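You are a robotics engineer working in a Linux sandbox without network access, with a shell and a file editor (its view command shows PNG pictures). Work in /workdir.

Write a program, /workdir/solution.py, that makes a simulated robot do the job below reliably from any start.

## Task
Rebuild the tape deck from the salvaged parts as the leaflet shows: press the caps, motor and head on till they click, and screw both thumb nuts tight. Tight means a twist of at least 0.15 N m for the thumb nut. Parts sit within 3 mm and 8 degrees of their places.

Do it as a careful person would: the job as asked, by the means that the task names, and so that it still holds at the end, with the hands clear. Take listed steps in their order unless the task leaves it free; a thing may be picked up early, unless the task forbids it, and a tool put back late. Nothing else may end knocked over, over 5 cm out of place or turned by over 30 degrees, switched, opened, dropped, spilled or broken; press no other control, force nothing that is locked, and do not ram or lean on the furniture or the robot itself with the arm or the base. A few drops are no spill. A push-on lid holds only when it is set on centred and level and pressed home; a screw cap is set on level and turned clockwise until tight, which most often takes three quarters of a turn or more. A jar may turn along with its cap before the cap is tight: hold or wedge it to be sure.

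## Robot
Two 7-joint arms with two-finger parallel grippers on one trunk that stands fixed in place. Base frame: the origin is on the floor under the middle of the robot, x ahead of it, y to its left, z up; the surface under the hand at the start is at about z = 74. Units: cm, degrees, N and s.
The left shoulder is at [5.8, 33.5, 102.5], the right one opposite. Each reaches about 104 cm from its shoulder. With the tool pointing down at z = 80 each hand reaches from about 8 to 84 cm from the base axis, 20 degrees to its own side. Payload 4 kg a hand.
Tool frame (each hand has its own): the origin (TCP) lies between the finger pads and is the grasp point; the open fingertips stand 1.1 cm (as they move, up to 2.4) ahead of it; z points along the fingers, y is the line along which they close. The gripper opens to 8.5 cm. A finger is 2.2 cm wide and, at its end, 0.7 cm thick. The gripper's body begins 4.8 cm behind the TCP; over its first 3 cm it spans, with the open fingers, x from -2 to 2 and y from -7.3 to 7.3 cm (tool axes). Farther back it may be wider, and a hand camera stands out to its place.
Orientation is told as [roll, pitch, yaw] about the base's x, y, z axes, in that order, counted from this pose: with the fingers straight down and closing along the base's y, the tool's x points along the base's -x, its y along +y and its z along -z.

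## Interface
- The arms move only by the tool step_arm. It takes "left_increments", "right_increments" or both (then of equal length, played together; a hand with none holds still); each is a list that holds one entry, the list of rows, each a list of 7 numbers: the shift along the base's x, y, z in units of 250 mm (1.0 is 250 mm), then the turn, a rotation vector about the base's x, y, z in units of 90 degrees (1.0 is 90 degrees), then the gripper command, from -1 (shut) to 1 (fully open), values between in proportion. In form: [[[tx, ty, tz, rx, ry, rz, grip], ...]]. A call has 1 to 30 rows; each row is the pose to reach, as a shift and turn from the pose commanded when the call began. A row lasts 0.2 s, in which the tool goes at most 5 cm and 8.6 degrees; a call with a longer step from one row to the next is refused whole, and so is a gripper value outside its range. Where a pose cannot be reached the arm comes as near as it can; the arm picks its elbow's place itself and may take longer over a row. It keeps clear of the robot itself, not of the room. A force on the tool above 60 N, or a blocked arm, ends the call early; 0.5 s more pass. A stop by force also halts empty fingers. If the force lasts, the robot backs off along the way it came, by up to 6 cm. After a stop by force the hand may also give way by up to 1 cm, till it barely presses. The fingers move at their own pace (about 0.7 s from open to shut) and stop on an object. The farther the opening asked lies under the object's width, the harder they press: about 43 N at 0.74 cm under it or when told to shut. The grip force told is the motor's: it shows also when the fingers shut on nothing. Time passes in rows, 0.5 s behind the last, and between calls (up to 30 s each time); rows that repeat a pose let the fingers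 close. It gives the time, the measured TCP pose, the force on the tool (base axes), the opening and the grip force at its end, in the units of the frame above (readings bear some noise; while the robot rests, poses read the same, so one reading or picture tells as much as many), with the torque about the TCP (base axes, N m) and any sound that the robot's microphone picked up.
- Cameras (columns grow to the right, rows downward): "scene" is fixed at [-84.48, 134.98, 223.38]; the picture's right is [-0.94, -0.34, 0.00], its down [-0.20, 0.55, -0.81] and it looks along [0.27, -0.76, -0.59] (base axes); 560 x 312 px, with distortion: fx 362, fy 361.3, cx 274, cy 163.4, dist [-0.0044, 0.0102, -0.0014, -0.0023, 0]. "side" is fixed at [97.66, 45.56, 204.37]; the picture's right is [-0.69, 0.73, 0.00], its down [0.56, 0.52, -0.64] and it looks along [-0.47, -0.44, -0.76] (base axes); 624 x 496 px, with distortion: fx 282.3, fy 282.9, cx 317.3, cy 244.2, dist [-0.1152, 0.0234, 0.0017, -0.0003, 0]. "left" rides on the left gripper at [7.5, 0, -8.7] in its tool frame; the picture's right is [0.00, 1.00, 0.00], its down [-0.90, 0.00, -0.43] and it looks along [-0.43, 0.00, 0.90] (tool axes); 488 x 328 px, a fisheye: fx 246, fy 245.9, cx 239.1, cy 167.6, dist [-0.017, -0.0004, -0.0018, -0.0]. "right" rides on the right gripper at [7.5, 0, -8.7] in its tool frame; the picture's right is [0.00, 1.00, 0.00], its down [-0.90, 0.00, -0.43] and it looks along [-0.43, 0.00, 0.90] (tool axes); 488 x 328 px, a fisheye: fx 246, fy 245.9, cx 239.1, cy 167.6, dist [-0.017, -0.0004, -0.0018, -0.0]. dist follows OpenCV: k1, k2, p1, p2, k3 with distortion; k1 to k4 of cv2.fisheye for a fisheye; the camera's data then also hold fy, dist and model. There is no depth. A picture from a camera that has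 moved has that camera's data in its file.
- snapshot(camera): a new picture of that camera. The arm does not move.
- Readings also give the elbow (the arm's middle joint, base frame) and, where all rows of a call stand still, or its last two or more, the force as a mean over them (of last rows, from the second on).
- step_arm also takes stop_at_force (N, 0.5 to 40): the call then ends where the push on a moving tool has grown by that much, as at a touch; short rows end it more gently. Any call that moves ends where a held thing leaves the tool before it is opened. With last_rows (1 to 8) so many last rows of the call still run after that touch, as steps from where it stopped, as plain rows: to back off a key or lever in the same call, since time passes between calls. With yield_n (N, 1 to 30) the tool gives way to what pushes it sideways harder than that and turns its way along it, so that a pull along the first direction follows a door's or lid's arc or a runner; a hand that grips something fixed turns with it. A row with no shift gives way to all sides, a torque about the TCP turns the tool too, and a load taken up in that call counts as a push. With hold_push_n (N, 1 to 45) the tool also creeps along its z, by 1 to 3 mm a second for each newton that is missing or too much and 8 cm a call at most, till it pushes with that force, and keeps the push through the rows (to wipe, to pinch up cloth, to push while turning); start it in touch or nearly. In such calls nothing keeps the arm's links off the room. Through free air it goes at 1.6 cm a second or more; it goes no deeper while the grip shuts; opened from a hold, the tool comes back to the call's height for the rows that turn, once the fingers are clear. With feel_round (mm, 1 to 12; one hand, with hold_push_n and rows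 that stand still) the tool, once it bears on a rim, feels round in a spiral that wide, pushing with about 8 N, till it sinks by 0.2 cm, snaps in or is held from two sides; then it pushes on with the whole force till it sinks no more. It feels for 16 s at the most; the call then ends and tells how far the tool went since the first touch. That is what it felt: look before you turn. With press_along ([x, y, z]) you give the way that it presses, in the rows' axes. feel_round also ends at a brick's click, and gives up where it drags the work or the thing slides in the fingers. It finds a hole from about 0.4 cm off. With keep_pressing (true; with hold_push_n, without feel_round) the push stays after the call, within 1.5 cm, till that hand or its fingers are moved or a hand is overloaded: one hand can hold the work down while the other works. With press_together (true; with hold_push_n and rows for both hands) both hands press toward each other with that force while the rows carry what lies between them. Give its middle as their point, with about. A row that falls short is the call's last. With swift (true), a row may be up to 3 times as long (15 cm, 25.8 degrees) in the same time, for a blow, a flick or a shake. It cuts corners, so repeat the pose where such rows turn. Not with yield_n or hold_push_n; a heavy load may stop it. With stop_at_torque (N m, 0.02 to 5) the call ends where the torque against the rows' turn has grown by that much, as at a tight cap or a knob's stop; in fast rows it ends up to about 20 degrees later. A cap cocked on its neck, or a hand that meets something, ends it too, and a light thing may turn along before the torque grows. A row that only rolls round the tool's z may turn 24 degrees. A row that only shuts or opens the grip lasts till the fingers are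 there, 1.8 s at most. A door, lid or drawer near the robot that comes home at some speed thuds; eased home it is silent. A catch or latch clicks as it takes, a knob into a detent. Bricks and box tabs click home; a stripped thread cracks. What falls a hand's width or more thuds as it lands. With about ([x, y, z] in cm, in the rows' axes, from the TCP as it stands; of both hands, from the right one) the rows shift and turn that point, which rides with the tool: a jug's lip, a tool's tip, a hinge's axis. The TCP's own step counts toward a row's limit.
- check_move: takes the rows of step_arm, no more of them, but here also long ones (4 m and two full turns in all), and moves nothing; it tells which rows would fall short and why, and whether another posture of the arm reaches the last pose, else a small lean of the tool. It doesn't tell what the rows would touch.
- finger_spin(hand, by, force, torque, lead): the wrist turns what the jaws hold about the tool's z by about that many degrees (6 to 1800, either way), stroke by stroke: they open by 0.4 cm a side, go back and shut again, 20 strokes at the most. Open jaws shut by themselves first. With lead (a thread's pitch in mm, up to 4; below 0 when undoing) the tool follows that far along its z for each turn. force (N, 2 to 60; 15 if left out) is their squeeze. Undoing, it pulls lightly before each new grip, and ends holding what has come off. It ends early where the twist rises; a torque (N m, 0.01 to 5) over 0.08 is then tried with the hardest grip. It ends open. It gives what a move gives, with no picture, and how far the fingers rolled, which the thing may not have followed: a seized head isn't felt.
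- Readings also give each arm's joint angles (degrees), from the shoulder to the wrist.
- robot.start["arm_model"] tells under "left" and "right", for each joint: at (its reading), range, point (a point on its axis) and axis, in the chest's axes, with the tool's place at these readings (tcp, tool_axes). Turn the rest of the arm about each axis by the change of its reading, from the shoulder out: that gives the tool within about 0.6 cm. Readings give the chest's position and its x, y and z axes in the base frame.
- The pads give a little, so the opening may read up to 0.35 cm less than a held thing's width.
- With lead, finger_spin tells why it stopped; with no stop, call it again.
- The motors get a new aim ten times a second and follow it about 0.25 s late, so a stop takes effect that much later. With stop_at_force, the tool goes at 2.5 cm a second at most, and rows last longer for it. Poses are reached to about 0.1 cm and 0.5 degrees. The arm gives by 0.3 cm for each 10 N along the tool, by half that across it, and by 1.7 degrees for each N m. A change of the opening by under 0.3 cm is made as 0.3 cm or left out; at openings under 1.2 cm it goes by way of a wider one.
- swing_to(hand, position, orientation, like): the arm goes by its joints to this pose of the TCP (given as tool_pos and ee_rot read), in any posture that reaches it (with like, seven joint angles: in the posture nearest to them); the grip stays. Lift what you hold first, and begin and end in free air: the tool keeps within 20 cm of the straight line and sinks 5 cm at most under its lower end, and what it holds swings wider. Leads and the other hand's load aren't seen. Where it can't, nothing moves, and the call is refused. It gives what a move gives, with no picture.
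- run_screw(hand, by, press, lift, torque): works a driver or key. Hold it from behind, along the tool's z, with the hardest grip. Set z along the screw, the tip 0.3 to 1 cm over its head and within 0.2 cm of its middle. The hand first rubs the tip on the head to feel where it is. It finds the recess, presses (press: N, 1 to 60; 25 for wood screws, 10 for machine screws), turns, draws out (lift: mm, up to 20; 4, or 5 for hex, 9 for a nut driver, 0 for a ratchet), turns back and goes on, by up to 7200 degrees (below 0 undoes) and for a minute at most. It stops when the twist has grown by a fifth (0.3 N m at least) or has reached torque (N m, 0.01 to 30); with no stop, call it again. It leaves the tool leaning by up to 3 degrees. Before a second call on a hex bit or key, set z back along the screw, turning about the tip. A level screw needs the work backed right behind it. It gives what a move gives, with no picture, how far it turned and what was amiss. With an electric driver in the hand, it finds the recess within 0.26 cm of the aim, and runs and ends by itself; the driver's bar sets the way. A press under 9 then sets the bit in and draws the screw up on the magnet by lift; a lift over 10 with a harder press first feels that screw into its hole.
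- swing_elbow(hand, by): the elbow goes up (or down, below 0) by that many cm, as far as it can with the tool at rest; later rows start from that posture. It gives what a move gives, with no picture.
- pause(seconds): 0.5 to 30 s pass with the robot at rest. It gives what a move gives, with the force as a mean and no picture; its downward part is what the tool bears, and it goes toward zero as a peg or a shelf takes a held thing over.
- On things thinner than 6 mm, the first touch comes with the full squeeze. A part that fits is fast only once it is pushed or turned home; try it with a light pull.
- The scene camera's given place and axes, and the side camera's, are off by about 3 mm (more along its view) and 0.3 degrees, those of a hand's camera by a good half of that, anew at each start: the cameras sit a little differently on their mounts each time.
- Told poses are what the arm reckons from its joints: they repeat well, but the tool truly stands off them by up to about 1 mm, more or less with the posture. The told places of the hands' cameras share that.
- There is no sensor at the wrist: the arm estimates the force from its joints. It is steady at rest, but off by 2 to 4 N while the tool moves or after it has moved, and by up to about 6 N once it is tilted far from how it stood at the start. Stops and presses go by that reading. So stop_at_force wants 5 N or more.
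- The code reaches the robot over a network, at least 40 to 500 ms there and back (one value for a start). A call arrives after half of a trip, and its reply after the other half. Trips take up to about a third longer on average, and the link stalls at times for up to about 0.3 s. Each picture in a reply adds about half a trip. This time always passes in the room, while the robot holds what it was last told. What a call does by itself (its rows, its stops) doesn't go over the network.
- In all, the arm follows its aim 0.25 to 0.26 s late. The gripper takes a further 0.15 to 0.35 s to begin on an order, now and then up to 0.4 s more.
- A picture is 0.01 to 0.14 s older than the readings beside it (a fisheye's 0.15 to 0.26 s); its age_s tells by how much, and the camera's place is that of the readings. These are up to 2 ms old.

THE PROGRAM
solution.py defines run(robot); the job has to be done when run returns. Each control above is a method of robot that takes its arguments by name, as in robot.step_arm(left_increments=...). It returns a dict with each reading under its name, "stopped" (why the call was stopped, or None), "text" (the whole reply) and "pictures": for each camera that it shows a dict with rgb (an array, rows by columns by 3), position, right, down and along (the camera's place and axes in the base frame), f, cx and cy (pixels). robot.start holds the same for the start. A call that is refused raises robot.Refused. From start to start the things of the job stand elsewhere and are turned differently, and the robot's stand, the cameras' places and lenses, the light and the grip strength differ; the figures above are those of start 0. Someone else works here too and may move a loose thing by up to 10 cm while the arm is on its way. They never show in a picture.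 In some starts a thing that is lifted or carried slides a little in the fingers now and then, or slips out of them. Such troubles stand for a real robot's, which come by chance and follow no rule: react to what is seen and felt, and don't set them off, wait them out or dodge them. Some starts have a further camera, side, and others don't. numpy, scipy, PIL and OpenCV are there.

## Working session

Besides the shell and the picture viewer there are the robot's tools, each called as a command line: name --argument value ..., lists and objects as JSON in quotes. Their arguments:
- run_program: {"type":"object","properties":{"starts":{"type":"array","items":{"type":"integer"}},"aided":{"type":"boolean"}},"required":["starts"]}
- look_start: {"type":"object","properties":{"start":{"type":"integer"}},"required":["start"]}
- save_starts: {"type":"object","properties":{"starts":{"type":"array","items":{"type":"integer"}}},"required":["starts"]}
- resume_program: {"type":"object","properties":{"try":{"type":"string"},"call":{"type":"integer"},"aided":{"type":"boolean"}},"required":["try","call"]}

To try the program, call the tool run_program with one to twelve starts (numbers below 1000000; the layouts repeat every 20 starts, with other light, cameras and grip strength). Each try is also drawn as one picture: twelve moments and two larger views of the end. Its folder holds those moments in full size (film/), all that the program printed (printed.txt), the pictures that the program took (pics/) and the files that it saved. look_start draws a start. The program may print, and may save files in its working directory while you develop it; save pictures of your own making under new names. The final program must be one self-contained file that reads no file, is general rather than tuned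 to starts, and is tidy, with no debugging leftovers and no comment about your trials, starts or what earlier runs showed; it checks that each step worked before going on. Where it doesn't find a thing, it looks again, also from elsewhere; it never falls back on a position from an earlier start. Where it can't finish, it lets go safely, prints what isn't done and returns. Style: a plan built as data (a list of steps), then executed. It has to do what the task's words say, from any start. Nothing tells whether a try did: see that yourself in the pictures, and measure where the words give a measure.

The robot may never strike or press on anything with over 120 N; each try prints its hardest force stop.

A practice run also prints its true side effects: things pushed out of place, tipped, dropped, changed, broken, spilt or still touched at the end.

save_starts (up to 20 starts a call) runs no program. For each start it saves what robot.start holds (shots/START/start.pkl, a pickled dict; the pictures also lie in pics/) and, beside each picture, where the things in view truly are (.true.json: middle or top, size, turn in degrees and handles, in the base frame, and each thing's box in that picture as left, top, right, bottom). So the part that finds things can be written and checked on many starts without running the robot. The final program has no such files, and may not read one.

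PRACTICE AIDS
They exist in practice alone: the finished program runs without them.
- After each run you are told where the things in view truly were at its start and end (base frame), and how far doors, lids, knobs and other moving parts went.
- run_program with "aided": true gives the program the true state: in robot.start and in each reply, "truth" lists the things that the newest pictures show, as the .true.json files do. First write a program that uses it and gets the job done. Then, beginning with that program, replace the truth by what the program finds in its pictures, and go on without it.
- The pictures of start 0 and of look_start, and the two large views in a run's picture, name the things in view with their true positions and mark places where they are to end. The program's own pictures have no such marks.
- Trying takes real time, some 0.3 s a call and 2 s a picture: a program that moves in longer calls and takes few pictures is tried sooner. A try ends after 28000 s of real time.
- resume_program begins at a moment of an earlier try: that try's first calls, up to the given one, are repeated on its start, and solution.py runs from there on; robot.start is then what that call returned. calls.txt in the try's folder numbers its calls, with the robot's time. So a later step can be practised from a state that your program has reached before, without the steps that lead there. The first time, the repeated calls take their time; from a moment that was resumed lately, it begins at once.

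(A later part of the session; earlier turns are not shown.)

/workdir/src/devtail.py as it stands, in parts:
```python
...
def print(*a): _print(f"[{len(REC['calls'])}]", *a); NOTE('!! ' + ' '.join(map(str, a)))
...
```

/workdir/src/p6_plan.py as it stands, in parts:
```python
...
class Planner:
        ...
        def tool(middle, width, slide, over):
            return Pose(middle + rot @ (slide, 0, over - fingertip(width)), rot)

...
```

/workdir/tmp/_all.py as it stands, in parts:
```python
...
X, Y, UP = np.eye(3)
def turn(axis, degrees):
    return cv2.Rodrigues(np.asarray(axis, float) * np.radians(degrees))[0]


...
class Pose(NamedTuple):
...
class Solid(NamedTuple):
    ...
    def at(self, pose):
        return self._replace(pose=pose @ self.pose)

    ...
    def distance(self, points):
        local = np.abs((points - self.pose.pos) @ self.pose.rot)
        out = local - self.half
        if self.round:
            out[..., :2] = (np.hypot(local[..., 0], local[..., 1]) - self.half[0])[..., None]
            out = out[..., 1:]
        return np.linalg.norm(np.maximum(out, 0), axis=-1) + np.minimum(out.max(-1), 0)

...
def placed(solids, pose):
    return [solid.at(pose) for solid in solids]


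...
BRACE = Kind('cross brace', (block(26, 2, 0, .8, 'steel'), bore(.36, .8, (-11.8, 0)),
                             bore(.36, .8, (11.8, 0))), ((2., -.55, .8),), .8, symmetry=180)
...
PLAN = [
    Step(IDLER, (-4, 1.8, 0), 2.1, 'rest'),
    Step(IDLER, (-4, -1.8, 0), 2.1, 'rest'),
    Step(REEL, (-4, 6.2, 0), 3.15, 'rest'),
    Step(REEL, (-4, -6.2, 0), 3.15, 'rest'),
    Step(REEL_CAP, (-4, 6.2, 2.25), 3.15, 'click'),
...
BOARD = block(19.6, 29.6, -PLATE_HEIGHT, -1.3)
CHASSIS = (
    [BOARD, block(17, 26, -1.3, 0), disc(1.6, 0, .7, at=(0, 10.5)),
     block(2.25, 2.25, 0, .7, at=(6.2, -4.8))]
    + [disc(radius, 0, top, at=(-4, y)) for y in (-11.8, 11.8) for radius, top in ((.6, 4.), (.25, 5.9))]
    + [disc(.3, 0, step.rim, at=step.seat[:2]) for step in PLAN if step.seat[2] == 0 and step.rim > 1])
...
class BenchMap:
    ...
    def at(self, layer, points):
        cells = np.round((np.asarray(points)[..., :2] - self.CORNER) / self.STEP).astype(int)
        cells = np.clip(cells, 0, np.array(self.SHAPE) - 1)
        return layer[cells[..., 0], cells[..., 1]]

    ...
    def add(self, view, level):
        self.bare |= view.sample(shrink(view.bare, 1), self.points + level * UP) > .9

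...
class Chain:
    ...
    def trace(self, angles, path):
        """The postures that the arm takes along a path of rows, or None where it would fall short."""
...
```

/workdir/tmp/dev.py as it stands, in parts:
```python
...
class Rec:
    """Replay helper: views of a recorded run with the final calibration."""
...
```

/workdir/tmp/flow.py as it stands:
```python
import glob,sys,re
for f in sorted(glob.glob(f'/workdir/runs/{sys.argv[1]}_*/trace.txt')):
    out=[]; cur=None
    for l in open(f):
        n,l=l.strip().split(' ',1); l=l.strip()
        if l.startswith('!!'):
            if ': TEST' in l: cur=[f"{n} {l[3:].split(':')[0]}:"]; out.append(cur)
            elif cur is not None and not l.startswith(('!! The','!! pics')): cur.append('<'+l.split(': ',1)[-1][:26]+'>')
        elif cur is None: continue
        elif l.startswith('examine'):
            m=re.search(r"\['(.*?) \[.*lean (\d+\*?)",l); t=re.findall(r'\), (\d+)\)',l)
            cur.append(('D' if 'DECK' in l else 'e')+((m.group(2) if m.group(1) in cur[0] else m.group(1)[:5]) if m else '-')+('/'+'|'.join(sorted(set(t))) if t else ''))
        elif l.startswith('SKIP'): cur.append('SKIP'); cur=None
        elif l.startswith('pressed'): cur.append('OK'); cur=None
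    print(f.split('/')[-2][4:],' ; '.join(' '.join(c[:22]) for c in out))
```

run_program --starts '[76,77,78,79,80,81,82,83]' --aided true

```text
start 76: the program ran to its end; ended at 5822 s after 2149 calls; force stops 0; side effects: td motor on the floor; picture: runs/024_start76/film.png
truly, at the start (base frame, cm): reel table middle [55.4, 27.1, 75.1], turned 171.0 degrees; idler gear middle [43.1, 39.4, 75.0], turned -92.0 degrees; guide roller middle [33.1, -7.2, 75.2], turned -47.0 degrees; reel table middle [36.9, 19.8, 75.1], turned -82.0 degrees; idler gear middle [66.0, 12.5, 75.0], turned -149.0 degrees; guide roller middle [47.9, -30.6, 75.2], turned 158.0 degrees; cam gear middle [51.4, 35.6, 75.0], turned 39.0 degrees; capstan flywheel middle [61.1, -41.6, 75.1], turned 124.0 degrees; pinch roller middle [53.5, -17.6, 75.0], turned -49.0 degrees; lower drum middle [43.9, -23.5, 74.9], turned -108.0 degrees; upper drum middle [35.6, 1.1, 74.8], turned -23.0 degrees; cross brace middle [62.5, 29.0, 75.8], turned -90.0 degrees; loading motor middle [33.9, 12.6, 75.2], turned 85.0 degrees; audio head middle [67.5, -5.0, 74.8], turned 96.0 degrees; drum cap middle [37.3, -15.9, 74.7], turned 133.0 degrees; reel cap middle [47.9, 27.1, 74.6], turned -170.0 degrees
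truly, at the end (base frame, cm): reel table middle [48.0, -6.1, 77.7], turned 99.0 degrees; idler gear middle [48.0, -1.8, 77.6], turned -91.0 degrees; guide roller middle [53.8, -4.8, 77.8], turned 0.0 degrees; reel table middle [48.0, 6.2, 77.7], turned -82.0 degrees; idler gear middle [48.1, 1.8, 77.6], turned -151.0 degrees; guide roller middle [53.8, 5.8, 77.8], turned -123.0 degrees; cam gear middle [57.4, 9.6, 77.6], turned 20.0 degrees; capstan flywheel middle [57.7, -10.0, 77.7], turned 123.0 degrees; lower drum middle [56.4, 0.5, 77.5], turned -107.0 degrees; upper drum middle [56.4, 0.5, 79.2], turned -22.0 degrees; cross brace middle [48.1, 0.1, 81.0], turned -90.0 degrees; audio head middle [58.2, -4.8, 77.9], turned -89.0 degrees; drum cap middle [56.4, 0.5, 80.8], turned 9.0 degrees; thumb nut middle [48.0, -11.8, 82.1], turned -43.0 degrees; thumb nut middle [48.0, 11.8, 82.1], turned 77.0 degrees
SKIP motor it was not found 920
The tape deck is rebuilt.
pics 410 cpu 842 real 4030

start 77: the program ran to its end; ended at 3188 s after 1341 calls; force stops 0; side effects: none; picture: runs/024_start77/film.png
truly, at the start (base frame, cm): reel table middle [47.6, 30.8, 75.1], turned -93.0 degrees; idler gear middle [47.5, 19.4, 75.0], turned 172.0 degrees; guide roller middle [37.4, -24.1, 75.2], turned -129.0 degrees; reel table middle [37.0, 13.1, 75.1], turned 125.0 degrees; idler gear middle [55.6, 33.3, 75.0], turned -152.0 degrees; guide roller middle [57.8, -43.9, 75.2], turned -21.0 degrees; cam gear middle [53.8, 21.5, 75.0], turned -3.0 degrees; capstan flywheel middle [36.9, -16.6, 75.1], turned -180.0 degrees; pinch roller middle [43.9, -38.8, 75.0], turned 69.0 degrees; lower drum middle [64.8, -24.7, 74.9], turned 8.0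 degrees; upper drum middle [37.5, -32.3, 74.8], turned 65.0 degrees; cross brace middle [62.5, 24.0, 75.8], turned -90.0 degrees; loading motor middle [66.5, 3.8, 75.2], turned -93.0 degrees; audio head middle [48.5, -25.8, 74.8], turned -126.0 degrees; drum cap middle [33.2, -45.7, 74.7], turned -56.0 degrees; reel cap middle [37.9, -1.3, 74.6], turned -34.0 degrees
truly, at the end (base frame, cm): reel table middle [47.9, -11.2, 77.7], turned -93.0 degrees; idler gear middle [48.0, -3.2, 77.6], turned 172.0 degrees; guide roller middle [53.8, 0.8, 77.8], turned 166.0 degrees; reel table middle [47.9, 1.2, 77.7], turned 125.0 degrees; idler gear middle [48.1, -6.8, 77.6], turned -154.0 degrees; guide roller middle [53.8, -9.8, 77.8], turned -65.0 degrees; cam gear middle [57.4, 4.5, 77.6], turned 6.0 degrees; capstan flywheel middle [57.7, -15.0, 77.7], turned 149.0 degrees; pinch roller middle [52.6, -14.8, 77.6], turned 11.0 degrees; lower drum middle [56.4, -4.5, 77.5], turned 9.0 degrees; upper drum middle [56.4, -4.5, 79.2], turned 60.0 degrees; cross brace middle [50.9, -13.2, 77.6], turned -101.0 degrees; loading motor middle [52.0, 5.5, 78.4], turned 149.0 degrees; audio head middle [58.2, -9.8, 77.9], turned 90.0 degrees; drum cap middle [56.4, -4.5, 80.8], turned -57.0 degrees; reel cap middle [48.0, -11.2, 79.5], turned -32.0 degrees
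SKIP cross brace no hand can take it 1338
Stopped at the cross brace: no hand can take it
pics 221 cpu 403 real 2240

start 78: the program ran to its end; ended at 2909 s after 1204 calls; force stops 0; side effects: none; picture: runs/024_start78/film.png
truly, at the start (base frame, cm): reel table middle [30.7, 10.0, 75.1], turned -31.0 degrees; idler gear middle [41.0, 25.0, 75.0], turned -51.0 degrees; guide roller middle [43.8, -26.8, 75.2], turned 170.0 degrees; reel table middle [29.1, 27.4, 75.1], turned -158.0 degrees; idler gear middle [47.8, 14.5, 75.0], turned 53.0 degrees; guide roller middle [48.0, -56.3, 75.2], turned 142.0 degrees; cam gear middle [51.0, 31.6, 75.0], turned 50.0 degrees; capstan flywheel middle [59.1, -34.7, 75.1], turned -98.0 degrees; pinch roller middle [50.8, -26.6, 75.0], turned -74.0 degrees; lower drum middle [31.0, -0.1, 74.9], turned -179.0 degrees; upper drum middle [59.0, -23.4, 74.8], turned -37.0 degrees; cross brace middle [57.5, 24.0, 75.8], turned -90.0 degrees; loading motor middle [39.8, 18.9, 75.2], turned 156.0 degrees; audio head middle [36.2, -24.5, 74.8], turned -179.0 degrees; drum cap middle [52.2, -40.9, 74.7], turned -111.0 degrees; reel cap middle [62.1, -4.6, 74.6], turned -62.0 degrees
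truly, at the end (base frame, cm): reel table middle [43.1, 1.2, 77.7], turned -60.0 degrees; idler gear middle [43.0, -6.8, 77.6], turned -50.0 degrees; guide roller middle [48.8, 0.8, 77.8], turned 171.0 degrees; reel table middle [43.0, -11.2, 77.7], turned -174.0 degrees; idler gear middle [43.1, -3.2, 77.6], turned 53.0 degrees; guide roller middle [48.8, -9.8, 77.8], turned 141.0 degrees; cam gear middle [52.4, 4.5, 77.6], turned 42.0 degrees; capstan flywheel middle [52.6, -15.0, 77.7], turned -83.0 degrees; pinch roller middle [47.5, -14.8, 77.6], turned -23.0 degrees; lower drum middle [51.4, -4.5, 77.5], turned 151.0 degrees; upper drum middle [51.4, -4.5, 79.2], turned -35.0 degrees; cross brace middle [66.8, -43.3, 74.4], turned -90.0 degrees; loading motor middle [47.0, 5.5, 78.4], turned -69.0 degrees; audio head middle [53.2, -9.8, 77.9], turned 90.0 degrees; drum cap middle [51.4, -4.5, 80.8], turned -111.0 degrees; reel cap middle [43.0, -11.2, 79.5], turned -62.0 degrees
SKIP cross brace too many setbacks 1199
Stopped at the cross brace: too many setbacks
pics 190 cpu 509 real 2279

start 79: the program ran to its end; ended at 5091 s after 2012 calls; force stops 0; side effects: none; picture: runs/024_start79/film.png
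truly, at the start (base frame, cm): reel table middle [34.9, 4.2, 75.1], turned 45.0 degrees; idler gear middle [49.7, 27.7, 75.0], turned -158.0 degrees; guide roller middle [51.7, -28.5, 75.2], turned -178.0 degrees; reel table middle [37.5, 32.6, 75.1], turned 108.0 degrees; idler gear middle [55.8, 31.7, 75.0], turned -160.0 degrees; guide roller middle [42.4, -52.5, 75.2], turned -17.0 degrees; cam gear middle [50.4, 20.4, 75.0], turned 81.0 degrees; capstan flywheel middle [40.9, -27.6, 75.1], turned 57.0 degrees; pinch roller middle [58.9, -22.1, 75.0], turned 153.0 degrees; lower drum middle [39.2, -41.3, 74.9], turned 51.0 degrees; upper drum middle [33.6, -14.6, 74.8], turned -95.0 degrees; cross brace middle [62.5, 24.0, 75.8], turned -90.0 degrees; loading motor middle [34.9, -5.4, 75.2], turned -145.0 degrees; audio head middle [69.7, -29.8, 74.8], turned 173.0 degrees; drum cap middle [51.3, -23.6, 74.7], turned -145.0 degrees; reel cap middle [54.5, 13.6, 74.6], turned 123.0 degrees
truly, at the end (base frame, cm): 
SKIP cross brace too many setbacks 2007
Stopped at the cross brace: too many setbacks
pics 376 cpu 917 real 3646

start 80: the program ran to its end; ended at 2815 s after 1093 calls; force stops 0; side effects: none; picture: runs/024_start80/film.png
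truly, at the start (base frame, cm): reel table middle [75.7, 16.1, 75.1], turned -100.0 degrees; idler gear middle [46.5, 18.4, 75.0], turned -99.0 degrees; guide roller middle [46.6, -16.9, 75.2], turned 2.0 degrees; reel table middle [55.0, 45.6, 75.1], turned 100.0 degrees; idler gear middle [51.7, 33.3, 75.0], turned 48.0 degrees; guide roller middle [44.1, -26.2, 75.2], turned 83.0 degrees; cam gear middle [53.1, 24.2, 75.0], turned 92.0 degrees; capstan flywheel middle [59.0, -27.8, 75.1], turned -60.0 degrees; pinch roller middle [56.9, -37.9, 75.0], turned -31.0 degrees; lower drum middle [48.4, 0.5, 74.9], turned 86.0 degrees; upper drum middle [75.8, -21.1, 74.8], turned -11.0 degrees; cross brace middle [72.5, 34.0, 75.8], turned -90.0 degrees; loading motor middle [66.7, 40.2, 75.2], turned 113.0 degrees; audio head middle [44.6, -8.7, 74.8], turned -3.0 degrees; drum cap middle [48.4, 10.3, 74.7], turned -37.0 degrees; reel cap middle [45.9, 48.2, 74.6], turned -59.0 degrees
truly, at the end (base frame, cm): reel table middle [58.0, 11.3, 77.7], turned -130.0 degrees; idler gear middle [58.0, 6.8, 77.6], turned -101.0 degrees; guide roller middle [63.8, 10.8, 77.8], turned 3.0 degrees; reel table middle [58.0, -1.2, 77.7], turned 106.0 degrees; idler gear middle [58.0, 3.2, 77.6], turned 49.0 degrees; guide roller middle [63.8, 0.3, 77.8], turned 83.0 degrees; cam gear middle [67.4, 14.5, 77.6], turned 110.0 degrees; capstan flywheel middle [67.7, -5.0, 77.7], turned -45.0 degrees; pinch roller middle [62.5, -4.8, 77.6], turned -90.0 degrees; lower drum middle [66.4, 5.5, 77.5], turned 145.0 degrees; upper drum middle [66.4, 5.5, 79.2], turned 15.0 degrees; cross brace middle [58.1, 5.0, 81.0], turned 90.0 degrees; loading motor middle [62.0, 15.5, 78.4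], turned -50.0 degrees; audio head middle [68.2, 0.2, 77.9], turned -90.0 degrees; drum cap middle [66.4, 5.5, 80.8], turned -38.0 degrees; thumb nut middle [58.0, -6.8, 82.1], turned -13.0 degrees
The tape deck is rebuilt.
pics 169 cpu 357 real 2066

start 81: the program ran to its end; ended at 3298 s after 1448 calls; force stops 0; side effects: none; picture: runs/024_start81/film.png
truly, at the start (base frame, cm): reel table middle [35.0, 34.8, 75.1], turned 100.0 degrees; idler gear middle [60.9, 16.7, 75.0], turned -94.0 degrees; guide roller middle [31.5, 10.5, 75.2], turned 155.0 degrees; reel table middle [45.1, 31.1, 75.1], turned 108.0 degrees; idler gear middle [65.1, 33.8, 75.0], turned 101.0 degrees; guide roller middle [31.5, -41.0, 75.2], turned 61.0 degrees; cam gear middle [42.4, 41.0, 75.0], turned -18.0 degrees; capstan flywheel middle [43.2, -34.2, 75.1], turned 5.0 degrees; pinch roller middle [55.8, -15.3, 75.0], turned -15.0 degrees; lower drum middle [44.2, -17.3, 74.9], turned -154.0 degrees; upper drum middle [59.1, -22.7, 74.8], turned -40.0 degrees; cross brace middle [57.5, 34.0, 75.8], turned -90.0 degrees; loading motor middle [36.3, 49.5, 75.2], turned 49.0 degrees; audio head middle [32.8, -22.3, 74.8], turned -155.0 degrees; drum cap middle [61.9, -13.3, 74.7], turned -75.0 degrees; reel cap middle [27.5, 27.0, 74.6], turned 66.0 degrees
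truly, at the end (base frame, cm): 
SKIP cross brace too many setbacks 1443
Stopped at the cross brace: too many setbacks
pics 227 cpu 527 real 2453

start 82: the program ran to its end; ended at 3427 s after 1417 calls; force stops 0; side effects: none; picture: runs/024_start82/film.png
truly, at the start (base frame, cm): reel table middle [34.8, -3.9, 75.1], turned 174.0 degrees; idler gear middle [48.7, 12.9, 75.0], turned -82.0 degrees; guide roller middle [49.6, -28.6, 75.2], turned -122.0 degrees; reel table middle [41.0, 30.6, 75.1], turned -140.0 degrees; idler gear middle [43.4, 17.6, 75.0], turned -86.0 degrees; guide roller middle [54.9, -53.0, 75.2], turned -169.0 degrees; cam gear middle [56.2, 22.7, 75.0], turned -18.0 degrees; capstan flywheel middle [38.9, -30.3, 75.1], turned 152.0 degrees; pinch roller middle [63.0, -50.9, 75.0], turned -149.0 degrees; lower drum middle [50.9, -38.1, 74.9], turned 9.0 degrees; upper drum middle [64.5, -37.6, 74.8], turned -139.0 degrees; cross brace middle [62.5, 19.0, 75.8], turned -90.0 degrees; loading motor middle [81.3, 15.0, 75.2], turned 80.0 degrees; audio head middle [38.5, -54.5, 74.8], turned 170.0 degrees; drum cap middle [66.2, -15.9, 74.7], turned 150.0 degrees; reel cap middle [50.6, 7.0, 74.6], turned -47.0 degrees
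truly, at the end (base frame, cm): reel table middle [48.0, -3.8, 77.7], turned 174.0 degrees; idler gear middle [48.0, -8.2, 77.6], turned -81.0 degrees; guide roller middle [53.8, -4.2, 77.8], turned -118.0 degrees; reel table middle [48.0, -16.2, 77.7], turned 130.0 degrees; idler gear middle [48.0, -11.8, 77.6], turned -79.0 degrees; guide roller middle [53.9, -14.8, 77.8], turned -169.0 degrees; cam gear middle [57.4, -0.5, 77.6], turned 10.0 degrees; capstan flywheel middle [57.6, -20.0, 77.7], turned 146.0 degrees; pinch roller middle [52.6, -19.8, 77.6], turned 154.0 degrees; lower drum middle [56.4, -9.5, 77.5], turned 25.0 degrees; upper drum middle [56.4, -9.5, 79.2], turned -135.0 degrees; cross brace middle [50.7, -17.6, 77.5], turned -93.0 degrees; audio head middle [58.2, -14.8, 77.9], turned 90.0 degrees; drum cap middle [56.4, -9.5, 80.8], turned 164.0 degrees; reel cap middle [48.0, -16.2, 79.5], turned 42.0 degrees; thumb nut middle [44.1, -47.4, 74.7], turned -8.0 degrees
SKIP cross brace no hand can take it 1414
Stopped at the cross brace: no hand can take it
pics 259 cpu 494 real 2429

start 83: the program ran to its end; ended at 2177 s after 1022 calls; force stops 0; side effects: none; picture: runs/024_start83/film.png
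truly, at the start (base frame, cm): reel table middle [35.1, 32.6, 75.1], turned -32.0 degrees; idler gear middle [31.9, -3.9, 75.0], turned -109.0 degrees; guide roller middle [35.6, -17.1, 75.2], turned -93.0 degrees; reel table middle [44.8, 30.9, 75.1], turned -69.0 degrees; idler gear middle [40.9, 46.0, 75.0], turned 174.0 degrees; guide roller middle [34.5, -13.1, 75.2], turned 68.0 degrees; cam gear middle [32.3, 43.0, 75.0], turned -29.0 degrees; capstan flywheel middle [30.4, -39.0, 75.1], turned 58.0 degrees; pinch roller middle [41.7, -13.1, 75.0], turned -105.0 degrees; lower drum middle [55.2, -17.2, 74.9], turned -162.0 degrees; upper drum middle [66.3, -21.2, 74.8], turned 73.0 degrees; cross brace middle [57.5, 34.0, 75.8], turned -90.0 degrees; loading motor middle [52.9, 48.6, 75.2], turned -64.0 degrees; audio head middle [30.8, 4.1, 74.8], turned -44.0 degrees; drum cap middle [57.7, -30.4, 74.7], turned -12.0 degrees; reel cap middle [60.5, 5.5, 74.6], turned 61.0 degrees
truly, at the end (base frame, cm): reel table middle [43.0, 11.2, 77.7], turned -32.0 degrees; idler gear middle [43.0, 6.8, 77.6], turned -111.0 degrees; guide roller middle [48.9, 0.2, 77.8], turned -95.0 degrees; reel table middle [43.0, -1.2, 77.7], turned -114.0 degrees; idler gear middle [43.0, 3.2, 77.6], turned -54.0 degrees; guide roller middle [48.8, 10.8, 77.8], turned 68.0 degrees; cam gear middle [52.4, 14.4, 77.6], turned -35.0 degrees; capstan flywheel middle [52.6, -5.0, 77.7], turned 135.0 degrees; pinch roller middle [47.5, -4.8, 77.6], turned -134.0 degrees; lower drum middle [51.4, 5.5, 77.5], turned -151.0 degrees; upper drum middle [51.4, 5.5, 79.2], turned 73.0 degrees; cross brace middle [45.9, 7.5, 78.8], turned -83.0 degrees; loading motor middle [47.0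, 15.5, 78.4], turned 63.0 degrees; audio head middle [53.2, 0.2, 77.9], turned 90.0 degrees; drum cap middle [51.4, 5.5, 80.8], turned -139.0 degrees; reel cap middle [43.0, -1.2, 79.5], turned 61.0 degrees
SKIP cross brace no hand can take it 1020
Stopped at the cross brace: no hand can take it
pics 157 cpu 206 real 1485
```

```bash
cd /workdir; python3 tmp/flow.py 024 | cut -c1-900; for s in 76 77 78 80 82 83; do echo == $s; grep -E 'brace|BRACE' runs/024_start$s/trace.txt | cut -c1-210 | head -22; done
```

```text
start76 134 reel table: e0/0 e-/130 e-/130 Ddrum /130 e-/130 D- e-/130 eupper/130 e-/130 e128/130 OK ; 435 reel table: e0/0 OK ; 571 reel cap: D0*/87 e90 e0 OK ; 732 motor: D- D- D- SKIP ; 936 cam gear: D61*/61 e0/0 OK ; 1117 pinch roller: e90/90 e0/0 OK ; 1209 guide roller: e0/0 D90*/90 OK ; 1354 guide roller: D0* e0/180 OK ; 1502 drum cap: e90/86 e0/0 OK ; 1598 cross brace: e6* e3* e3* e0 ; 1738 cross brace: e0 ; 1766 cross brace: e21* e3* e6* e3* e3* e0 OK ; 1989 thumb nut: e0 D180* e90 e0 OK
start77 159 reel table: e0/0 OK ; 302 motor: e- D90*/90 e90/90 e0/0 OK ; 452 cam gear: e0/0 OK ; 507 flywheel: e0/0 OK ; 614 pinch roller: D90*/90 e90/90 e0/180 OK ; 741 guide roller: e0/0 e90/90 e0/180 OK ; 845 guide roller: e90 e90 e0 OK ; 1065 cross brace: e30* e3* e3* e0 ; 1204 cross brace: e0* <no hand could take it wher> e30* <the fingers did not close > e9* SKIP
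start78 367 cam gear: e0/0 OK ; 666 cross brace: e0* <it has shifted in the fing> e9* <it lies awkwardly> e0* <no hand could take it wher> e9* <the fingers did not close > e9* <it lies awkwardly> e9* <no hand could take it wher> e9* <no hand could take it wher> e12* <it lies awkwardly> e3* <no hand could take it wher> e6* e3* e0 ; 979 cross brace: e30* e3* e6* e3* e3* e0 ; 1170 cross brace: e6* SKIP
start79 91 idler gear: e0/0 e0/0 OK ; 370 flywheel: e20*/20 e0/0 OK ; 530 pinch roller: e0/180 OK ; 584 guide roller: e0 D90* e90 e0 OK ; 725 guide roller: e90 e90 e0 OK ; 930 cross brace: e9* <the fingers did not close > e12* <the fingers did not close > e9* <the fingers did not close > e- e9* <it lies awkwardly> e6* <the fingers did not close > e9* <the fingers did not close > e12* <the fingers did not close > e12* <the fingers did not close > e12* <no hand could take it wher> e- e3*
start80 286 cam gear: D5*/9 e0/0 OK ; 654 cross brace: e30* e0 <it slipped out of the fing> e0 ; 787 cross brace: e3* <no hand could take it wher> e3* e6* e3* e6* e0 OK
start81 297 motor: e90/90 e90/90 e0/0 OK ; 560 guide roller: e0/0 e90/90 e90/90 e0/180 OK ; 828 cross brace: e3* e6* e12* e3* e6* e3* e3* e9* e3* e3* e3* e6* e0 ; 1224 cross brace: e12* e3* e6* e3* e0 ; 1391 cross brace: e3* SKIP
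start82 161 reel table: e-/31 ecam g/31 ecam g/31 ecam g/31 ecam g/31 D-/31 D-/0 e31*/31 e0/0 OK ; 379 reel cap: e0/0 D-/0 e0/0 OK ; 580 cam gear: e0/0 OK ; 720 audio head: e90/90 <the arm fell short> e90/90 e0/0 OK ; 1002 cross brace: e3* e9* <it lies awkwardly> e6* <no hand could take it wher> e0 ; 1128 cross brace: e3* e9* e0 ; 1236 cross brace: e30* <it is not where it was> e15* <no hand could take it wher> e27* <no hand could take it wher> e9* SKIP
start83 128 idler gear: e125*/0|122 e120/0|122 e120/120 e0/0 OK ; 285 reel table: e0/0|131 D-/0|131 e128/0|131 OK ; 782 lower drum: e0/0 OK ; 859 drum cap: e90/86 e90/90 e0/0 OK ; 982 cross brace: e3* SKIP
== 76
1586 plan cross brace at [62.44 29.02 75.81] lean 0: left final pick (90, 0) held [0.   0.   2.11] open 3.5 put (90, 0) [47.98  0.03 82.71] cruise 86.7 0.0s
1590 plan cross brace at [62.4  28.94 75.81] lean 0: left final pick (90, 0) held [0.   0.   2.11] open 3.5 put (90, 0) [47.98  0.03 82.71] cruise 86.7 0.0s
1598 !! cross brace: TEST
1632    examine BRACE at [58.55 21.62 74.  ]: ['cross brace [59.25 22.62 74.3 ] lean 6* yaw 96'] truth {((59.3, 22.0, 75.9), -84.0, 7)} 21s
1636 plan cross brace at [59.32 22.89 74.3 ] lean 6: right stage pick (-83, 15) held [ 3.69 -0.01  4.03] open 3.5 put (-113, 21) [ 62.55 -51.95  76.84] cruise 85.8 2.2s
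1643 plan cross brace at [59.24 22.91 74.3 ] lean 6: right stage pick (-84, 15) held [ 3.69 -0.01  4.03] open 3.5 put (-114, 21) [ 62.51 -51.94  76.84] cruise 85.8 2.3s
1665    examine BRACE at [ 64.5  -47.39  74.72]: ['cross brace [ 63.8  -48.76  74.33] lean 3* yaw 66'] truth {((59.4, 22.0, 84.9), -84.0, 8), ((59.4, 22.0, 75.9), -83.0, 7), ((64.1, -48.3, 77.1), -114.0, 1), ((
1668 plan cross brace at [ 63.8  -48.8   74.33] lean 3: right stage pick (66, 0) held [1.99 0.   2.7 ] open 3.5 put (66, 3) [ 65.33 -45.52  76.66] cruise 78.6 0.9s
1673 plan cross brace at [ 63.77 -48.92  74.33] lean 3: right stage pick (67, 0) held [1.99 0.   2.7 ] open 3.5 put (67, 3) [ 65.31 -45.51  76.66] cruise 78.6 0.9s
1693    examine BRACE at [ 64.47 -47.53  74.41]: ['cross brace [ 64.47 -47.16  74.43] lean 3* yaw 66'] truth {((64.7, -47.0, 75.2), -113.0, 2), ((64.1, -48.4, 74.4), -113.0, 0), ((64.0, -48.4, 74.4), -113.0, 0)
1696 plan cross brace at [ 64.43 -47.33  74.43] lean 3: right stage pick (66, 0) held [-0.01  0.    2.61] open 3.5 put (66, 3) [ 64.52 -47.35  76.66] cruise 78.6 0.8s
1701 plan cross brace at [ 64.48 -47.2   74.43] lean 3: right stage pick (67, 0) held [-0.01  0.    2.61] open 3.5 put (67, 3) [ 64.52 -47.35  76.66] cruise 78.6 0.6s
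1722    examine BRACE at [ 64.59 -47.49  74.52]: ['cross brace [ 64.59 -47.14  74.41] lean 0 yaw -114'] truth {((64.6, -47.2, 75.1), -113.0, 3), ((64.6, -47.2, 76.5), -113.0, 3), ((64.7, -47.2, 74.4), -113.0, 0
1725 plan cross brace at [ 64.56 -47.27  74.41] lean 0: right final pick (67, 0) held [0.   0.   2.61] open 3.5 put (90, 0) [47.98  0.03 83.21] cruise 87.2 0.1s
1730 plan cross brace at [ 64.56 -47.25  74.41] lean 0: right final pick (67, 0) held [0.   0.   2.61] open 3.5 put (90, 0) [47.98  0.03 83.21] cruise 87.2 0.1s
1738 !! cross brace: TEST
1749    examine BRACE at [ 62.5  -41.59  74.  ]: ['cross brace [ 62.85 -42.64  74.41] lean 0 yaw -111'] truth {((63.3, -43.5, 85.0), -110.0, 0), ((63.0, -42.6, 74.4), -110.0, 0), ((64.6, -47.2, 74.4), -113.0, 0
1752 plan cross brace at [ 62.9  -42.63  74.41] lean 0: right final pick (70, 0) held [0.   0.   2.61] open 3.5 put (90, 0) [47.98  0.03 83.21] cruise 87.2 0.1s
1757 plan cross brace at [ 62.91 -42.55  74.41] lean 0: right final pick (70, 0) held [0.   0.   2.61] open 3.5 put (90, 0) [47.98  0.03 83.21] cruise 87.2 0.1s
1766 !! cross brace: TEST
1800    examine BRACE at [ 56.37 -24.17  74.  ]: ['cross brace [ 55.68 -28.27  74.67] lean 21* yaw 77'] truth {((56.5, -24.8, 76.3), -102.0, 9)} 22s
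1804 plan cross brace at [ 55.39 -27.94  74.67] lean 21: right stage pick (-104, 0) held [ 0.04 -0.01  2.35] open 3.5 put (-104, -21) [ 64.65 -46.7   76.84] cruise 83.6 0.2s
== 77
1053 plan cross brace at [62.51 23.99 75.79] lean 0: left final pick (-90, 0) held [0.   0.   2.11] open 3.5 put (-90, 0) [48.05 -4.99 82.69] cruise 86.7 0.1s
1057 plan cross brace at [62.53 23.98 75.79] lean 0: left final pick (-90, 0) held [0.   0.   2.11] open 3.5 put (-90, 0) [48.05 -4.99 82.69] cruise 86.7 0.0s
1065 !! cross brace: TEST
1099    examine BRACE at [54.83  8.49 73.99]: ['cross brace [55.18 12.83 76.95] lean 30* yaw 87'] truth {((55.0, 9.1, 77.5), -92.0, 14)} 22s
1103 plan cross brace at [55.18 13.23 76.95] lean 30: right stage pick (88, 0) held [ 0.06 -0.    2.09] open 3.5 put (58, -30) [ 69.04 -50.83  76.82] cruise 85.7 0.6s
1110 plan cross brace at [55.16 13.14 76.95] lean 30: right stage pick (88, 0) held [ 0.06 -0.    2.09] open 3.5 put (58, -30) [ 69.03 -50.83  76.82] cruise 85.7 0.5s
1130    examine BRACE at [ 69.57 -49.94  75.25]: ['cross brace [ 67.47 -53.42  74.21] lean 3* yaw 57'] truth {((55.0, 9.1, 77.5), -92.0, 14), ((55.1, 9.1, 77.5), -92.0, 14), ((67.6, -53.2, 82.7), -122.0, 16), (
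1133 plan cross brace at [ 67.39 -53.48  74.21] lean 3: right stage pick (57, 0) held [3.99 0.01 2.78] open 3.5 put (57, 3) [ 71.8  -46.54  76.64] cruise 78.6 0.8s
1138 plan cross brace at [ 67.36 -53.53  74.21] lean 3: right stage pick (58, 0) held [3.99 0.01 2.78] open 3.5 put (58, 3) [ 71.74 -46.51  76.64] cruise 78.6 0.9s
1159    examine BRACE at [ 69.68 -49.94  74.48]: ['cross brace [ 69.68 -49.92  74.39] lean 3* yaw 57'] truth {((69.8, -49.7, 75.4), -122.0, 3), ((67.5, -53.3, 74.4), -122.0, 0), ((67.6, -53.2, 76.4), -122.0, 0)
1162 plan cross brace at [ 69.68 -49.98  74.39] lean 3: right stage pick (-123, 0) held [ 0.01 -0.    2.61] open 3.5 put (-123, -3) [ 69.61 -49.89  76.64] cruise 78.6 0.7s
1167 plan cross brace at [ 69.67 -49.98  74.39] lean 3: right stage pick (-123, 0) held [ 0.01 -0.    2.61] open 3.5 put (-123, -3) [ 69.61 -49.89  76.64] cruise 78.6 0.6s
1187    examine BRACE at [ 69.54 -50.01  74.43]: ['cross brace [ 69.89 -49.66  74.39] lean 0 yaw -123'] truth {((69.8, -49.8, 74.5), -122.0, 0), ((69.8, -49.7, 76.4), -123.0, 0), ((69.9, -49.7, 74.4), -122.0, 0
1190 plan cross brace at [ 69.77 -49.78  74.39] lean 0: right final pick (58, 0) held [0.   0.   2.61] open 3.5 put (90, 0) [48.05 -4.99 83.19] cruise 87.2 0.1s
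1195 plan cross brace at [ 69.76 -49.78  74.39] lean 0: right final pick (58, 0) held [0.   0.   2.61] open 3.5 put (90, 0) [48.05 -4.99 83.19] cruise 87.2 0.1s
1204 !! cross brace: TEST
1238    examine BRACE at [50.42 -9.68 73.99]: ['cross brace [ 50.07 -10.03  78.12] lean 0* yaw -96'] truth {((49.8, -10.5, 78.4), -95.0, 90)} 22s
1242 plan cross brace at [ 50.09 -10.02  78.12] lean 0: NONE 12.0s
1242    drag cross brace [ 50.09 -10.02  78.12] left [49.95 -9.51 80.91] (15, 0) [ 0.83 -3.09  0.  ]
1249 !! cross brace: no hand could take it where it lay
1286    examine BRACE at [ 50.5  -11.57  73.99]: ['cross brace [ 49.8  -19.85  77.48] lean 30* yaw 76'] truth {((51.0, -13.2, 77.6), -101.0, 47)} 22s
1290 plan cross brace at [ 49.8  -19.68  77.48] lean 30: right stage pick (80, 0) held [-1.8  -0.09  1.11] open 3.5 put (80, 30) [ 69.26 -50.97  76.82] cruise 83.2 1.3s
== 78
654 plan cross brace at [57.44 23.88 75.8 ] lean 0: left final pick (-90, 0) held [0.   0.   2.11] open 3.5 put (-90, 0) [42.97 -5.12 82.7 ] cruise 86.7 0.0s
658 plan cross brace at [57.42 23.87 75.8 ] lean 0: left final pick (-90, 0) held [0.   0.   2.11] open 3.5 put (-90, 0) [42.97 -5.12 82.7 ] cruise 86.7 0.0s
666 !! cross brace: TEST
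702    examine BRACE at [44.34 -2.49 74.  ]: ['cross brace [44.7  -0.74 78.6 ] lean 0* yaw 90'] truth {((44.9, -1.3, 79.5), -90.0, 20)} 21s
706 plan cross brace at [44.55 -0.92 78.6 ] lean 0: right stage pick (-90, -15) held [ 0.73 -0.    2.6 ] open 3.5 put (-90, -15) [ 66.97 -42.66  76.81] cruise 87.9 6.1s
711 plan cross brace at [44.8  -1.33 78.6 ] lean 0: right stage pick (-90, -15) held [0.38 0.   2.6 ] open 3.5 put (-90, -15) [ 66.96 -42.32  76.81] cruise 85.8 6.7s
715 !! cross brace: it has shifted in the fingers
735    examine BRACE at [ 66.94 -42.57  75.34]: ['cross brace [ 66.94 -44.58  74.08] lean 9* yaw 90'] truth {((44.9, -1.3, 79.5), -90.0, 20), ((66.9, -42.7, 75.0), -90.0, 90), ((44.5, -1.4, 83.2), -90.0, 92), (
738 plan cross brace at [ 66.85 -44.65  74.08] lean 9: right stage pick (-91, 0) held [-1.96  0.    2.92] open 3.5 put (-91, -9) [ 67.02 -47.74  76.75] cruise 80.1 0.7s
743 plan cross brace at [ 66.57 -44.62  74.08] lean 9: NONE 1.4s
743 !! cross brace: it lies awkwardly
755    examine BRACE at [ 66.57 -44.62  74.  ]: ['cross brace [ 66.58 -42.87  75.33] lean 0* yaw 90'] truth {((66.9, -42.7, 75.0), -90.0, 90)} 20s
758 plan cross brace at [ 66.35 -42.98  75.33] lean 0: NONE 0.5s
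758    drag cross brace [ 66.35 -42.98  75.33] right [ 66.82 -42.71  78.12] (-150, 0) [-2.77 -1.6   0.  ]
764 !! cross brace: no hand could take it where it lay
777    examine BRACE at [ 64.97 -43.78  74.  ]: ['cross brace [ 64.27 -43.84  74.41] lean 9* yaw 90'] truth {((64.4, -44.2, 75.0), -92.0, 90), ((64.5, -44.2, 75.0), -92.0, 90), ((66.9, -42.7, 75.0), -90.0, 90)}
780 plan cross brace at [ 64.32 -43.93  74.41] lean 9: right stage pick (-91, 0) held [-0.02 -0.    2.6 ] open 3.5 put (-91, 9) [ 66.96 -53.01  76.75] cruise 83.6 0.5s
785 plan cross brace at [ 64.14 -43.68  74.41] lean 9: right stage pick (-91, 0) held [-0.02  0.    2.6 ] open 3.5 put (-91, 9) [ 66.96 -53.01  76.75] cruise 83.6 0.3s
788 !! cross brace: the fingers did not close on it
801    examine BRACE at [ 64.14 -43.68  74.  ]: ['cross brace [ 63.78 -46.38  73.97] lean 9* yaw 90'] truth {((64.4, -44.2, 75.0), -92.0, 90), ((64.1, -44.2, 75.0), -91.0, 90)} 20s
804 plan cross brace at [ 63.88 -46.26  73.97] lean 9: right stage pick (-92, 0) held [-3.93  0.    3.23] open 3.5 put (-92, -9) [ 67.12 -48.24  76.75] cruise 80.3 0.9s
809 plan cross brace at [ 63.64 -46.42  73.97] lean 9: NONE 1.7s
== 80
642 plan cross brace at [72.52 33.96 75.83] lean 0: left final pick (90, 0) held [0.   0.   2.11] open 3.5 put (90, 0) [58.1   4.95 82.73] cruise 86.7 0.0s
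646 plan cross brace at [72.48 34.01 75.83] lean 0: left final pick (90, 0) held [0.   0.   2.11] open 3.5 put (90, 0) [58.1   4.95 82.73] cruise 86.7 0.0s
654 !! cross brace: TEST
688    examine BRACE at [65.05 18.79 74.03]: ['cross brace [65.74 24.65 75.19] lean 30* yaw 90'] truth {((65.5, 19.7, 77.4), -91.0, 14)} 21s
692 plan cross brace at [65.52 24.44 75.19] lean 30: left stage pick (92, 0) held [ 0.06 -0.    2.09] open 3.5 put (-28, -30) [ 61.22 -24.58  76.86] cruise 88.9 0.7s
697 plan cross brace at [65.53 24.55 75.19] lean 30: left stage pick (91, 0) held [ 0.06 -0.    2.09] open 3.5 put (-29, -30) [ 61.23 -24.57  76.86] cruise 88.9 0.6s
719    examine BRACE at [ 62.15 -25.18  75.45]: ['cross brace [ 57.95 -22.74  74.43] lean 0 yaw 153'] truth {((65.5, 19.7, 77.4), -90.0, 14), ((65.8, 19.8, 89.4), -88.0, 13), ((57.5, -22.4, 75.9), 151.0, 7), ((
722 plan cross brace at [ 57.73 -22.56  74.43] lean 0: right final pick (-28, 0) held [0.   0.   2.61] open 3.5 put (-90, 0) [58.1   4.95 83.23] cruise 87.2 0.1s
727 plan cross brace at [ 57.78 -22.57  74.43] lean 0: right final pick (-28, 0) held [0.   0.   2.61] open 3.5 put (-90, 0) [58.1   4.95 83.23] cruise 87.2 0.0s
732 !! cross brace: it slipped out of the fingers
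768    examine BRACE at [ 57.6  -22.55  74.03]: ['cross brace [ 56.2  -24.65  74.43] lean 0 yaw 153'] truth {((56.2, -24.7, 74.4), 152.0, 180)} 23s
774 plan cross brace at [ 56.31 -24.82  74.43] lean 0: right final pick (152, 0) held [0.   0.   2.61] open 3.5 put (90, 0) [58.1   4.95 83.23] cruise 87.2 0.1s
779 plan cross brace at [ 56.39 -24.85  74.43] lean 0: right final pick (152, 0) held [0.   0.   2.61] open 3.5 put (90, 0) [58.1   4.95 83.23] cruise 87.2 0.1s
787 !! cross brace: TEST
823    examine BRACE at [57.86  2.84 74.03]: ['cross brace [50.51  1.1  74.34] lean 3* yaw 87'] truth set() 22s
827 plan cross brace at [50.38  1.16 74.34] lean 3: NONE 14.4s
827    drag cross brace [50.38  1.16 74.34] left [51.44 13.12 77.75] (-180, 0) [-3.2  0.   0. ]
833 !! cross brace: no hand could take it where it lay
872    examine BRACE at [48.78  1.16 74.03]: ['cross brace [49.48  1.18 74.43] lean 3* yaw 93'] truth set() 21s
876 plan cross brace at [49.37  1.24 74.43] lean 3: right stage pick (92, 0) held [ 3.99 -0.    2.81] open 2.9 put (92, 3) [ 61.96 -25.92  76.69] cruise 85.8 6.4s
883 plan cross brace at [49.42  1.02 74.43] lean 3: right stage pick (93, 0) held [ 3.99 -0.    2.81] open 2.9 put (93, 3) [ 61.91 -25.92  76.69] cruise 85.8 7.1s
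903    examine BRACE at [ 62.18 -30.02  74.58]: ['cross brace [ 62.18 -30.32  74.4 ] lean 6* yaw 93'] truth {((62.0, -29.3, 74.4), 93.0, 180), ((61.9, -29.3, 75.2), 93.0, 177), ((49.3, 1.7, 83.4), 93.0, 180), (
== 82
990 plan cross brace at [62.49 18.91 75.79] lean 0: left final pick (-90, 0) held [0.   0.   2.11] open 3.5 put (-90, 0) [ 48.01 -10.07  82.69] cruise 86.7 0.0s
994 plan cross brace at [62.5  18.96 75.79] lean 0: left final pick (-90, 0) held [0.   0.   2.11] open 3.5 put (-90, 0) [ 48.01 -10.07  82.69] cruise 86.7 0.0s
1002 !! cross brace: TEST
1036    examine BRACE at [59.31 12.24 73.98]: ['cross brace [60.01 12.22 74.85] lean 3* yaw 96'] truth {((60.0, 12.4, 75.9), -84.0, 7)} 23s
1040 plan cross brace at [59.67 12.38 74.85] lean 3: right stage pick (95, 0) held [-3.99  0.    2.31] open 3.5 put (95, -3) [ 59.84 -61.65  76.64] cruise 85.8 1.6s
1047 plan cross brace at [59.89 12.25 74.85] lean 3: right stage pick (94, 0) held [-3.99  0.    2.31] open 3.5 put (94, -3) [ 59.77 -61.66  76.64] cruise 85.8 1.7s
1070    examine BRACE at [ 59.53 -57.47  74.83]: ['cross brace [ 59.54 -58.79  74.17] lean 9* yaw 93'] truth {((59.4, -57.5, 76.8), -86.0, 3), ((59.4, -57.5, 75.9), -86.0, 3), ((59.3, -57.6, 85.2), -86.0, 3), (
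1073 plan cross brace at [ 59.46 -58.73  74.17] lean 9: right stage pick (-89, 0) held [-1.96  0.    2.92] open 3.5 put (-89, -9) [ 59.45 -55.18  76.73] cruise 80.2 0.7s
1078 plan cross brace at [ 59.54 -58.64  74.17] lean 9: NONE 1.3s
1078 !! cross brace: it lies awkwardly
1090    examine BRACE at [ 59.54 -58.64  73.98]: ['cross brace [ 59.54 -58.25  74.43] lean 6* yaw 93'] truth {((59.4, -57.6, 74.4), -86.0, 0)} 19s
1093 plan cross brace at [ 59.5  -58.31  74.43] lean 6: NONE 1.0s
1093    drag cross brace [ 59.5  -58.31  74.43] right [ 59.52 -45.87  78.52] (-180, 0) [-3.2  0.   0. ]
1099 !! cross brace: no hand could take it where it lay
1112    examine BRACE at [ 57.9  -58.31  73.98]: ['cross brace [ 57.89 -57.26  74.39] lean 0 yaw 99'] truth {((57.9, -57.4, 74.4), -81.0, 0), ((58.0, -57.4, 74.4), -82.0, 0), ((59.4, -57.6, 74.4), -86.0, 0)} 19
1115 plan cross brace at [ 57.97 -57.39  74.39] lean 0: right final pick (-81, 0) held [0.   0.   2.61] open 3.5 put (-90, 0) [ 48.01 -10.07  83.19] cruise 87.2 0.1s
1120 plan cross brace at [ 57.96 -57.27  74.39] lean 0: right final pick (-81, 0) held [0.   0.   2.61] open 3.5 put (-90, 0) [ 48.01 -10.07  83.19] cruise 87.2 0.1s
1128 !! cross brace: TEST
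1162    examine BRACE at [ 53.25 -35.1   73.98]: ['cross brace [ 53.61 -36.82  74.3 ] lean 3* yaw 93'] truth {((53.5, -36.3, 75.0), -86.0, 3)} 23s
1166 plan cross brace at [ 53.28 -36.82  74.3 ] lean 3: right stage pick (94, 0) held [ 1.99 -0.    2.71] open 3.5 put (94, 3) [ 59.36 -55.44  76.64] cruise 80.1 1.5s
1171 plan cross brace at [ 53.52 -36.88  74.3 ] lean 3: right stage pick (94, 0) held [ 1.99 -0.    2.71] open 3.5 put (94, 3) [ 59.36 -55.44  76.64] cruise 80.1 1.5s
1192    examine BRACE at [ 59.5  -57.53  74.39]: ['cross brace [ 59.5  -58.15  74.28] lean 9* yaw 93'] truth {((59.4, -57.0, 78.6), -85.0, 0), ((59.3, -56.9, 75.9), -86.0, 0), ((53.5, -36.3, 75.0), -86.0, 3), (
== 83
970 plan cross brace at [57.47 33.88 75.77] lean 0: left final pick (-90, 0) held [0.   0.   2.11] open 3.5 put (-90, 0) [42.95  4.89 82.67] cruise 86.7 0.0s
974 plan cross brace at [57.47 33.92 75.77] lean 0: left final pick (-90, 0) held [0.   0.   2.11] open 3.5 put (-90, 0) [42.95  4.89 82.67] cruise 86.7 0.0s
982 !! cross brace: TEST
1016    examine BRACE at [43.81  6.54 73.97]: ['cross brace [45.91  6.87 77.62] lean 3* yaw 96'] truth {((45.9, 7.5, 78.8), -83.0, 116)} 22s
1020 plan cross brace at [45.95  7.05 77.62] lean 3: NONE 17.3s
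1020    drag cross brace [45.95  7.05 77.62] NONE
1020 SKIP cross brace no hand can take it
1020 !! Stopped at the cross brace: no hand can take it
1022 !! Not done: cross brace, thumb nut, thumb nut
```

```bash
cd /workdir/tmp && cat > bdata.py <<'EOF'
from dev import *
import re
os.makedirs('bsmp',exist_ok=True); k=0
for d in sorted(glob.glob('/workdir/runs/024_*')):
    run=d.split('/')[-1]; r=Rec(run); lines=open(d+'/trace.txt').read().split('\n'); ns=sorted(r.views)
    skipped=[l.split()[2] for l in lines if ' SKIP ' in l and 'brace' not in l]
    fixed=placed(CHASSIS,r.deck)
    for st in PLAN[:16]:
        if st.kind.name not in skipped: fixed=placed(st.kind.solids,r.deck@Pose(np.array(st.seat,float),turn(UP,90)))+fixed
    prev=0; seen=set()
    for l in lines:
        if not l: continue
        n=int(l.split()[0])
        if 'examine BRACE' in l:
            vs=[m for m in ns if max(prev,n-45)<m<=n]; pt=np.array(re.search(r'at \[(.*?)\]',l).group(1).split(),float)
            ondeck=BOARD.at(r.deck).distance(pt)<15
            deck=[m for m in vs if abs(r.views[m].tool.pos[2]-r.deck.pos[2]-10)<.3][-6:] if ondeck else []
            high=[m for m in vs if m not in deck][-3:]
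            T=[t for m in high+deck for t in r.views[m].truth or [] if 'brace' in t['name']]
            if not T:
                later=[t for m in ns if n<m<n+12 for t in r.views[m].truth or [] if 'brace' in t['name']]; T=later[:1]
            key=T and (tuple(np.round(T[-1]['centre'],0)),T[-1]['tilt'])
            if key not in seen or not T:
                if T: seen.add(key)
                refs=[min([m for m in ns if 0<m<80 and r.views[m].h==r.views[x].h],key=lambda m:np.linalg.norm(r.views[m].eye-r.views[x].eye)) for x in deck]
                def pk(m):
                    v=r.views[m]; pic=dict(r.R['calls'][m-1][2]['pictures'][v.h]); return (v.h,pic,r.arms[v.h].offset,tuple(v.tool),v.opening)
                pickle.dump(dict(run=run,n=n,point=pt,truth=T[-1] if T else None,high=[pk(m) for m in high],views=[pk(m) for m in deck],refs=[pk(m) for m in refs],cams=r.R['cams'],deck=tuple(r.deck),level=r.level,
                    solids=[(tuple(x.pose),*x[1:]) for x in fixed],room=r.R['room'],inland=r.R['inland']),open(f'bsmp/{k}.pkl','wb'))
                print(k,run[-2:],n,len(high),len(deck),T and (np.array(T[-1]['centre'])-[*r.deck.pos[:2],74],T[-1]['yaw'],T[-1]['tilt'],T[-1]['foot_top_z'])); k+=1
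        if 'plan' in l or '!!' in l or 'examine' in l: prev=n
EOF
python3 bdata.py | sed 's/array(//; s/),//' | cut -c1-90
```

```text
0 76 1632 3 6 ([ 7.32, 21.96,  1.9 ] -84.0, 7, [74.0, 77.9])
1 76 1665 3 0 ([ 12.12, -48.44,   0.4 ] -113.0, 0, [74.0, 74.8])
2 76 1693 3 0 ([ 12.72, -47.04,   0.4 ] -113.0, 0, [74.0, 74.8])
3 76 1749 3 0 ([ 11.02, -42.64,   0.4 ] -110.0, 0, [74.0, 74.8])
4 76 1800 3 6 ([  4.52, -24.84,   2.3 ] -102.0, 9, [74.0, 78.6])
5 76 1829 3 0 ([ 18.22, -43.74,   0.4 ] -101.0, 0, [74.0, 74.8])
6 77 1099 3 6 ([ 2.95, 14.09,  3.5 ] -92.0, 14, [74.0, 81.0])
7 77 1130 3 0 ([ 15.45, -48.31,   0.4 ] -122.0, 0, [74.0, 74.8])
8 77 1159 3 0 ([ 17.75, -44.71,   0.4 ] -122.0, 0, [74.0, 74.8])
9 77 1238 3 6 ([-2.25, -5.51,  4.4 ] -95.0, 90, [77.4, 79.4])
10 77 1286 3 6 ([-1.05, -8.21,  3.6 ] -101.0, 47, [76.6, 78.6])
11 77 1334 3 6 ([-1.15, -8.21,  3.6 ] -101.0, 90, [76.6, 78.6])
12 78 702 3 6 ([-2.07,  3.83,  5.5 ] -90.0, 20, [78.8, 80.2])
13 78 735 3 0 ([ 19.93, -37.57,   1.  ] -90.0, 90, [74.0, 76.0])
14 78 777 3 0 ([ 17.43, -39.07,   1.  ] -92.0, 90, [74.0, 76.0])
15 78 843 3 0 ([ 17.03, -41.97,   1.  ] -91.0, 90, [74.0, 76.0])
16 78 865 3 0 ([ 15.23, -42.67,   1.  ] -85.0, 90, [74.0, 76.0])
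17 78 907 3 0 ([ 17.53, -42.57,   0.4 ] -88.0, 0, [74.0, 74.8])
18 78 935 3 0 ([ 19.83, -41.87,   0.4 ] -89.0, 0, [74.0, 74.8])
19 78 963 3 0 ([ 20.03, -42.87,   0.4 ] -88.0, 0, [74.0, 74.8])
20 78 1013 3 6 ([  2.53, -11.17,   3.9 ] -87.0, 18, [74.0, 81.8])
21 78 1042 3 0 ([ 19.83, -31.57,   0.4 ] -89.0, 0, [74.0, 74.8])
22 78 1070 3 0 ([ 19.93, -38.27,   0.4 ] -89.0, 0, [74.0, 74.8])
23 78 1181 3 0 ([ 14.33, -32.07,   0.4 ] -90.0, 0, [74.0, 74.8])Traceback (most recent call last):
  File "/workdir/tmp/bdata.py", line 23, in <module>
    if key not in seen or not T:
       ^^^^^^^^^^^^^^^
TypeError: unhashable type: 'list'
```

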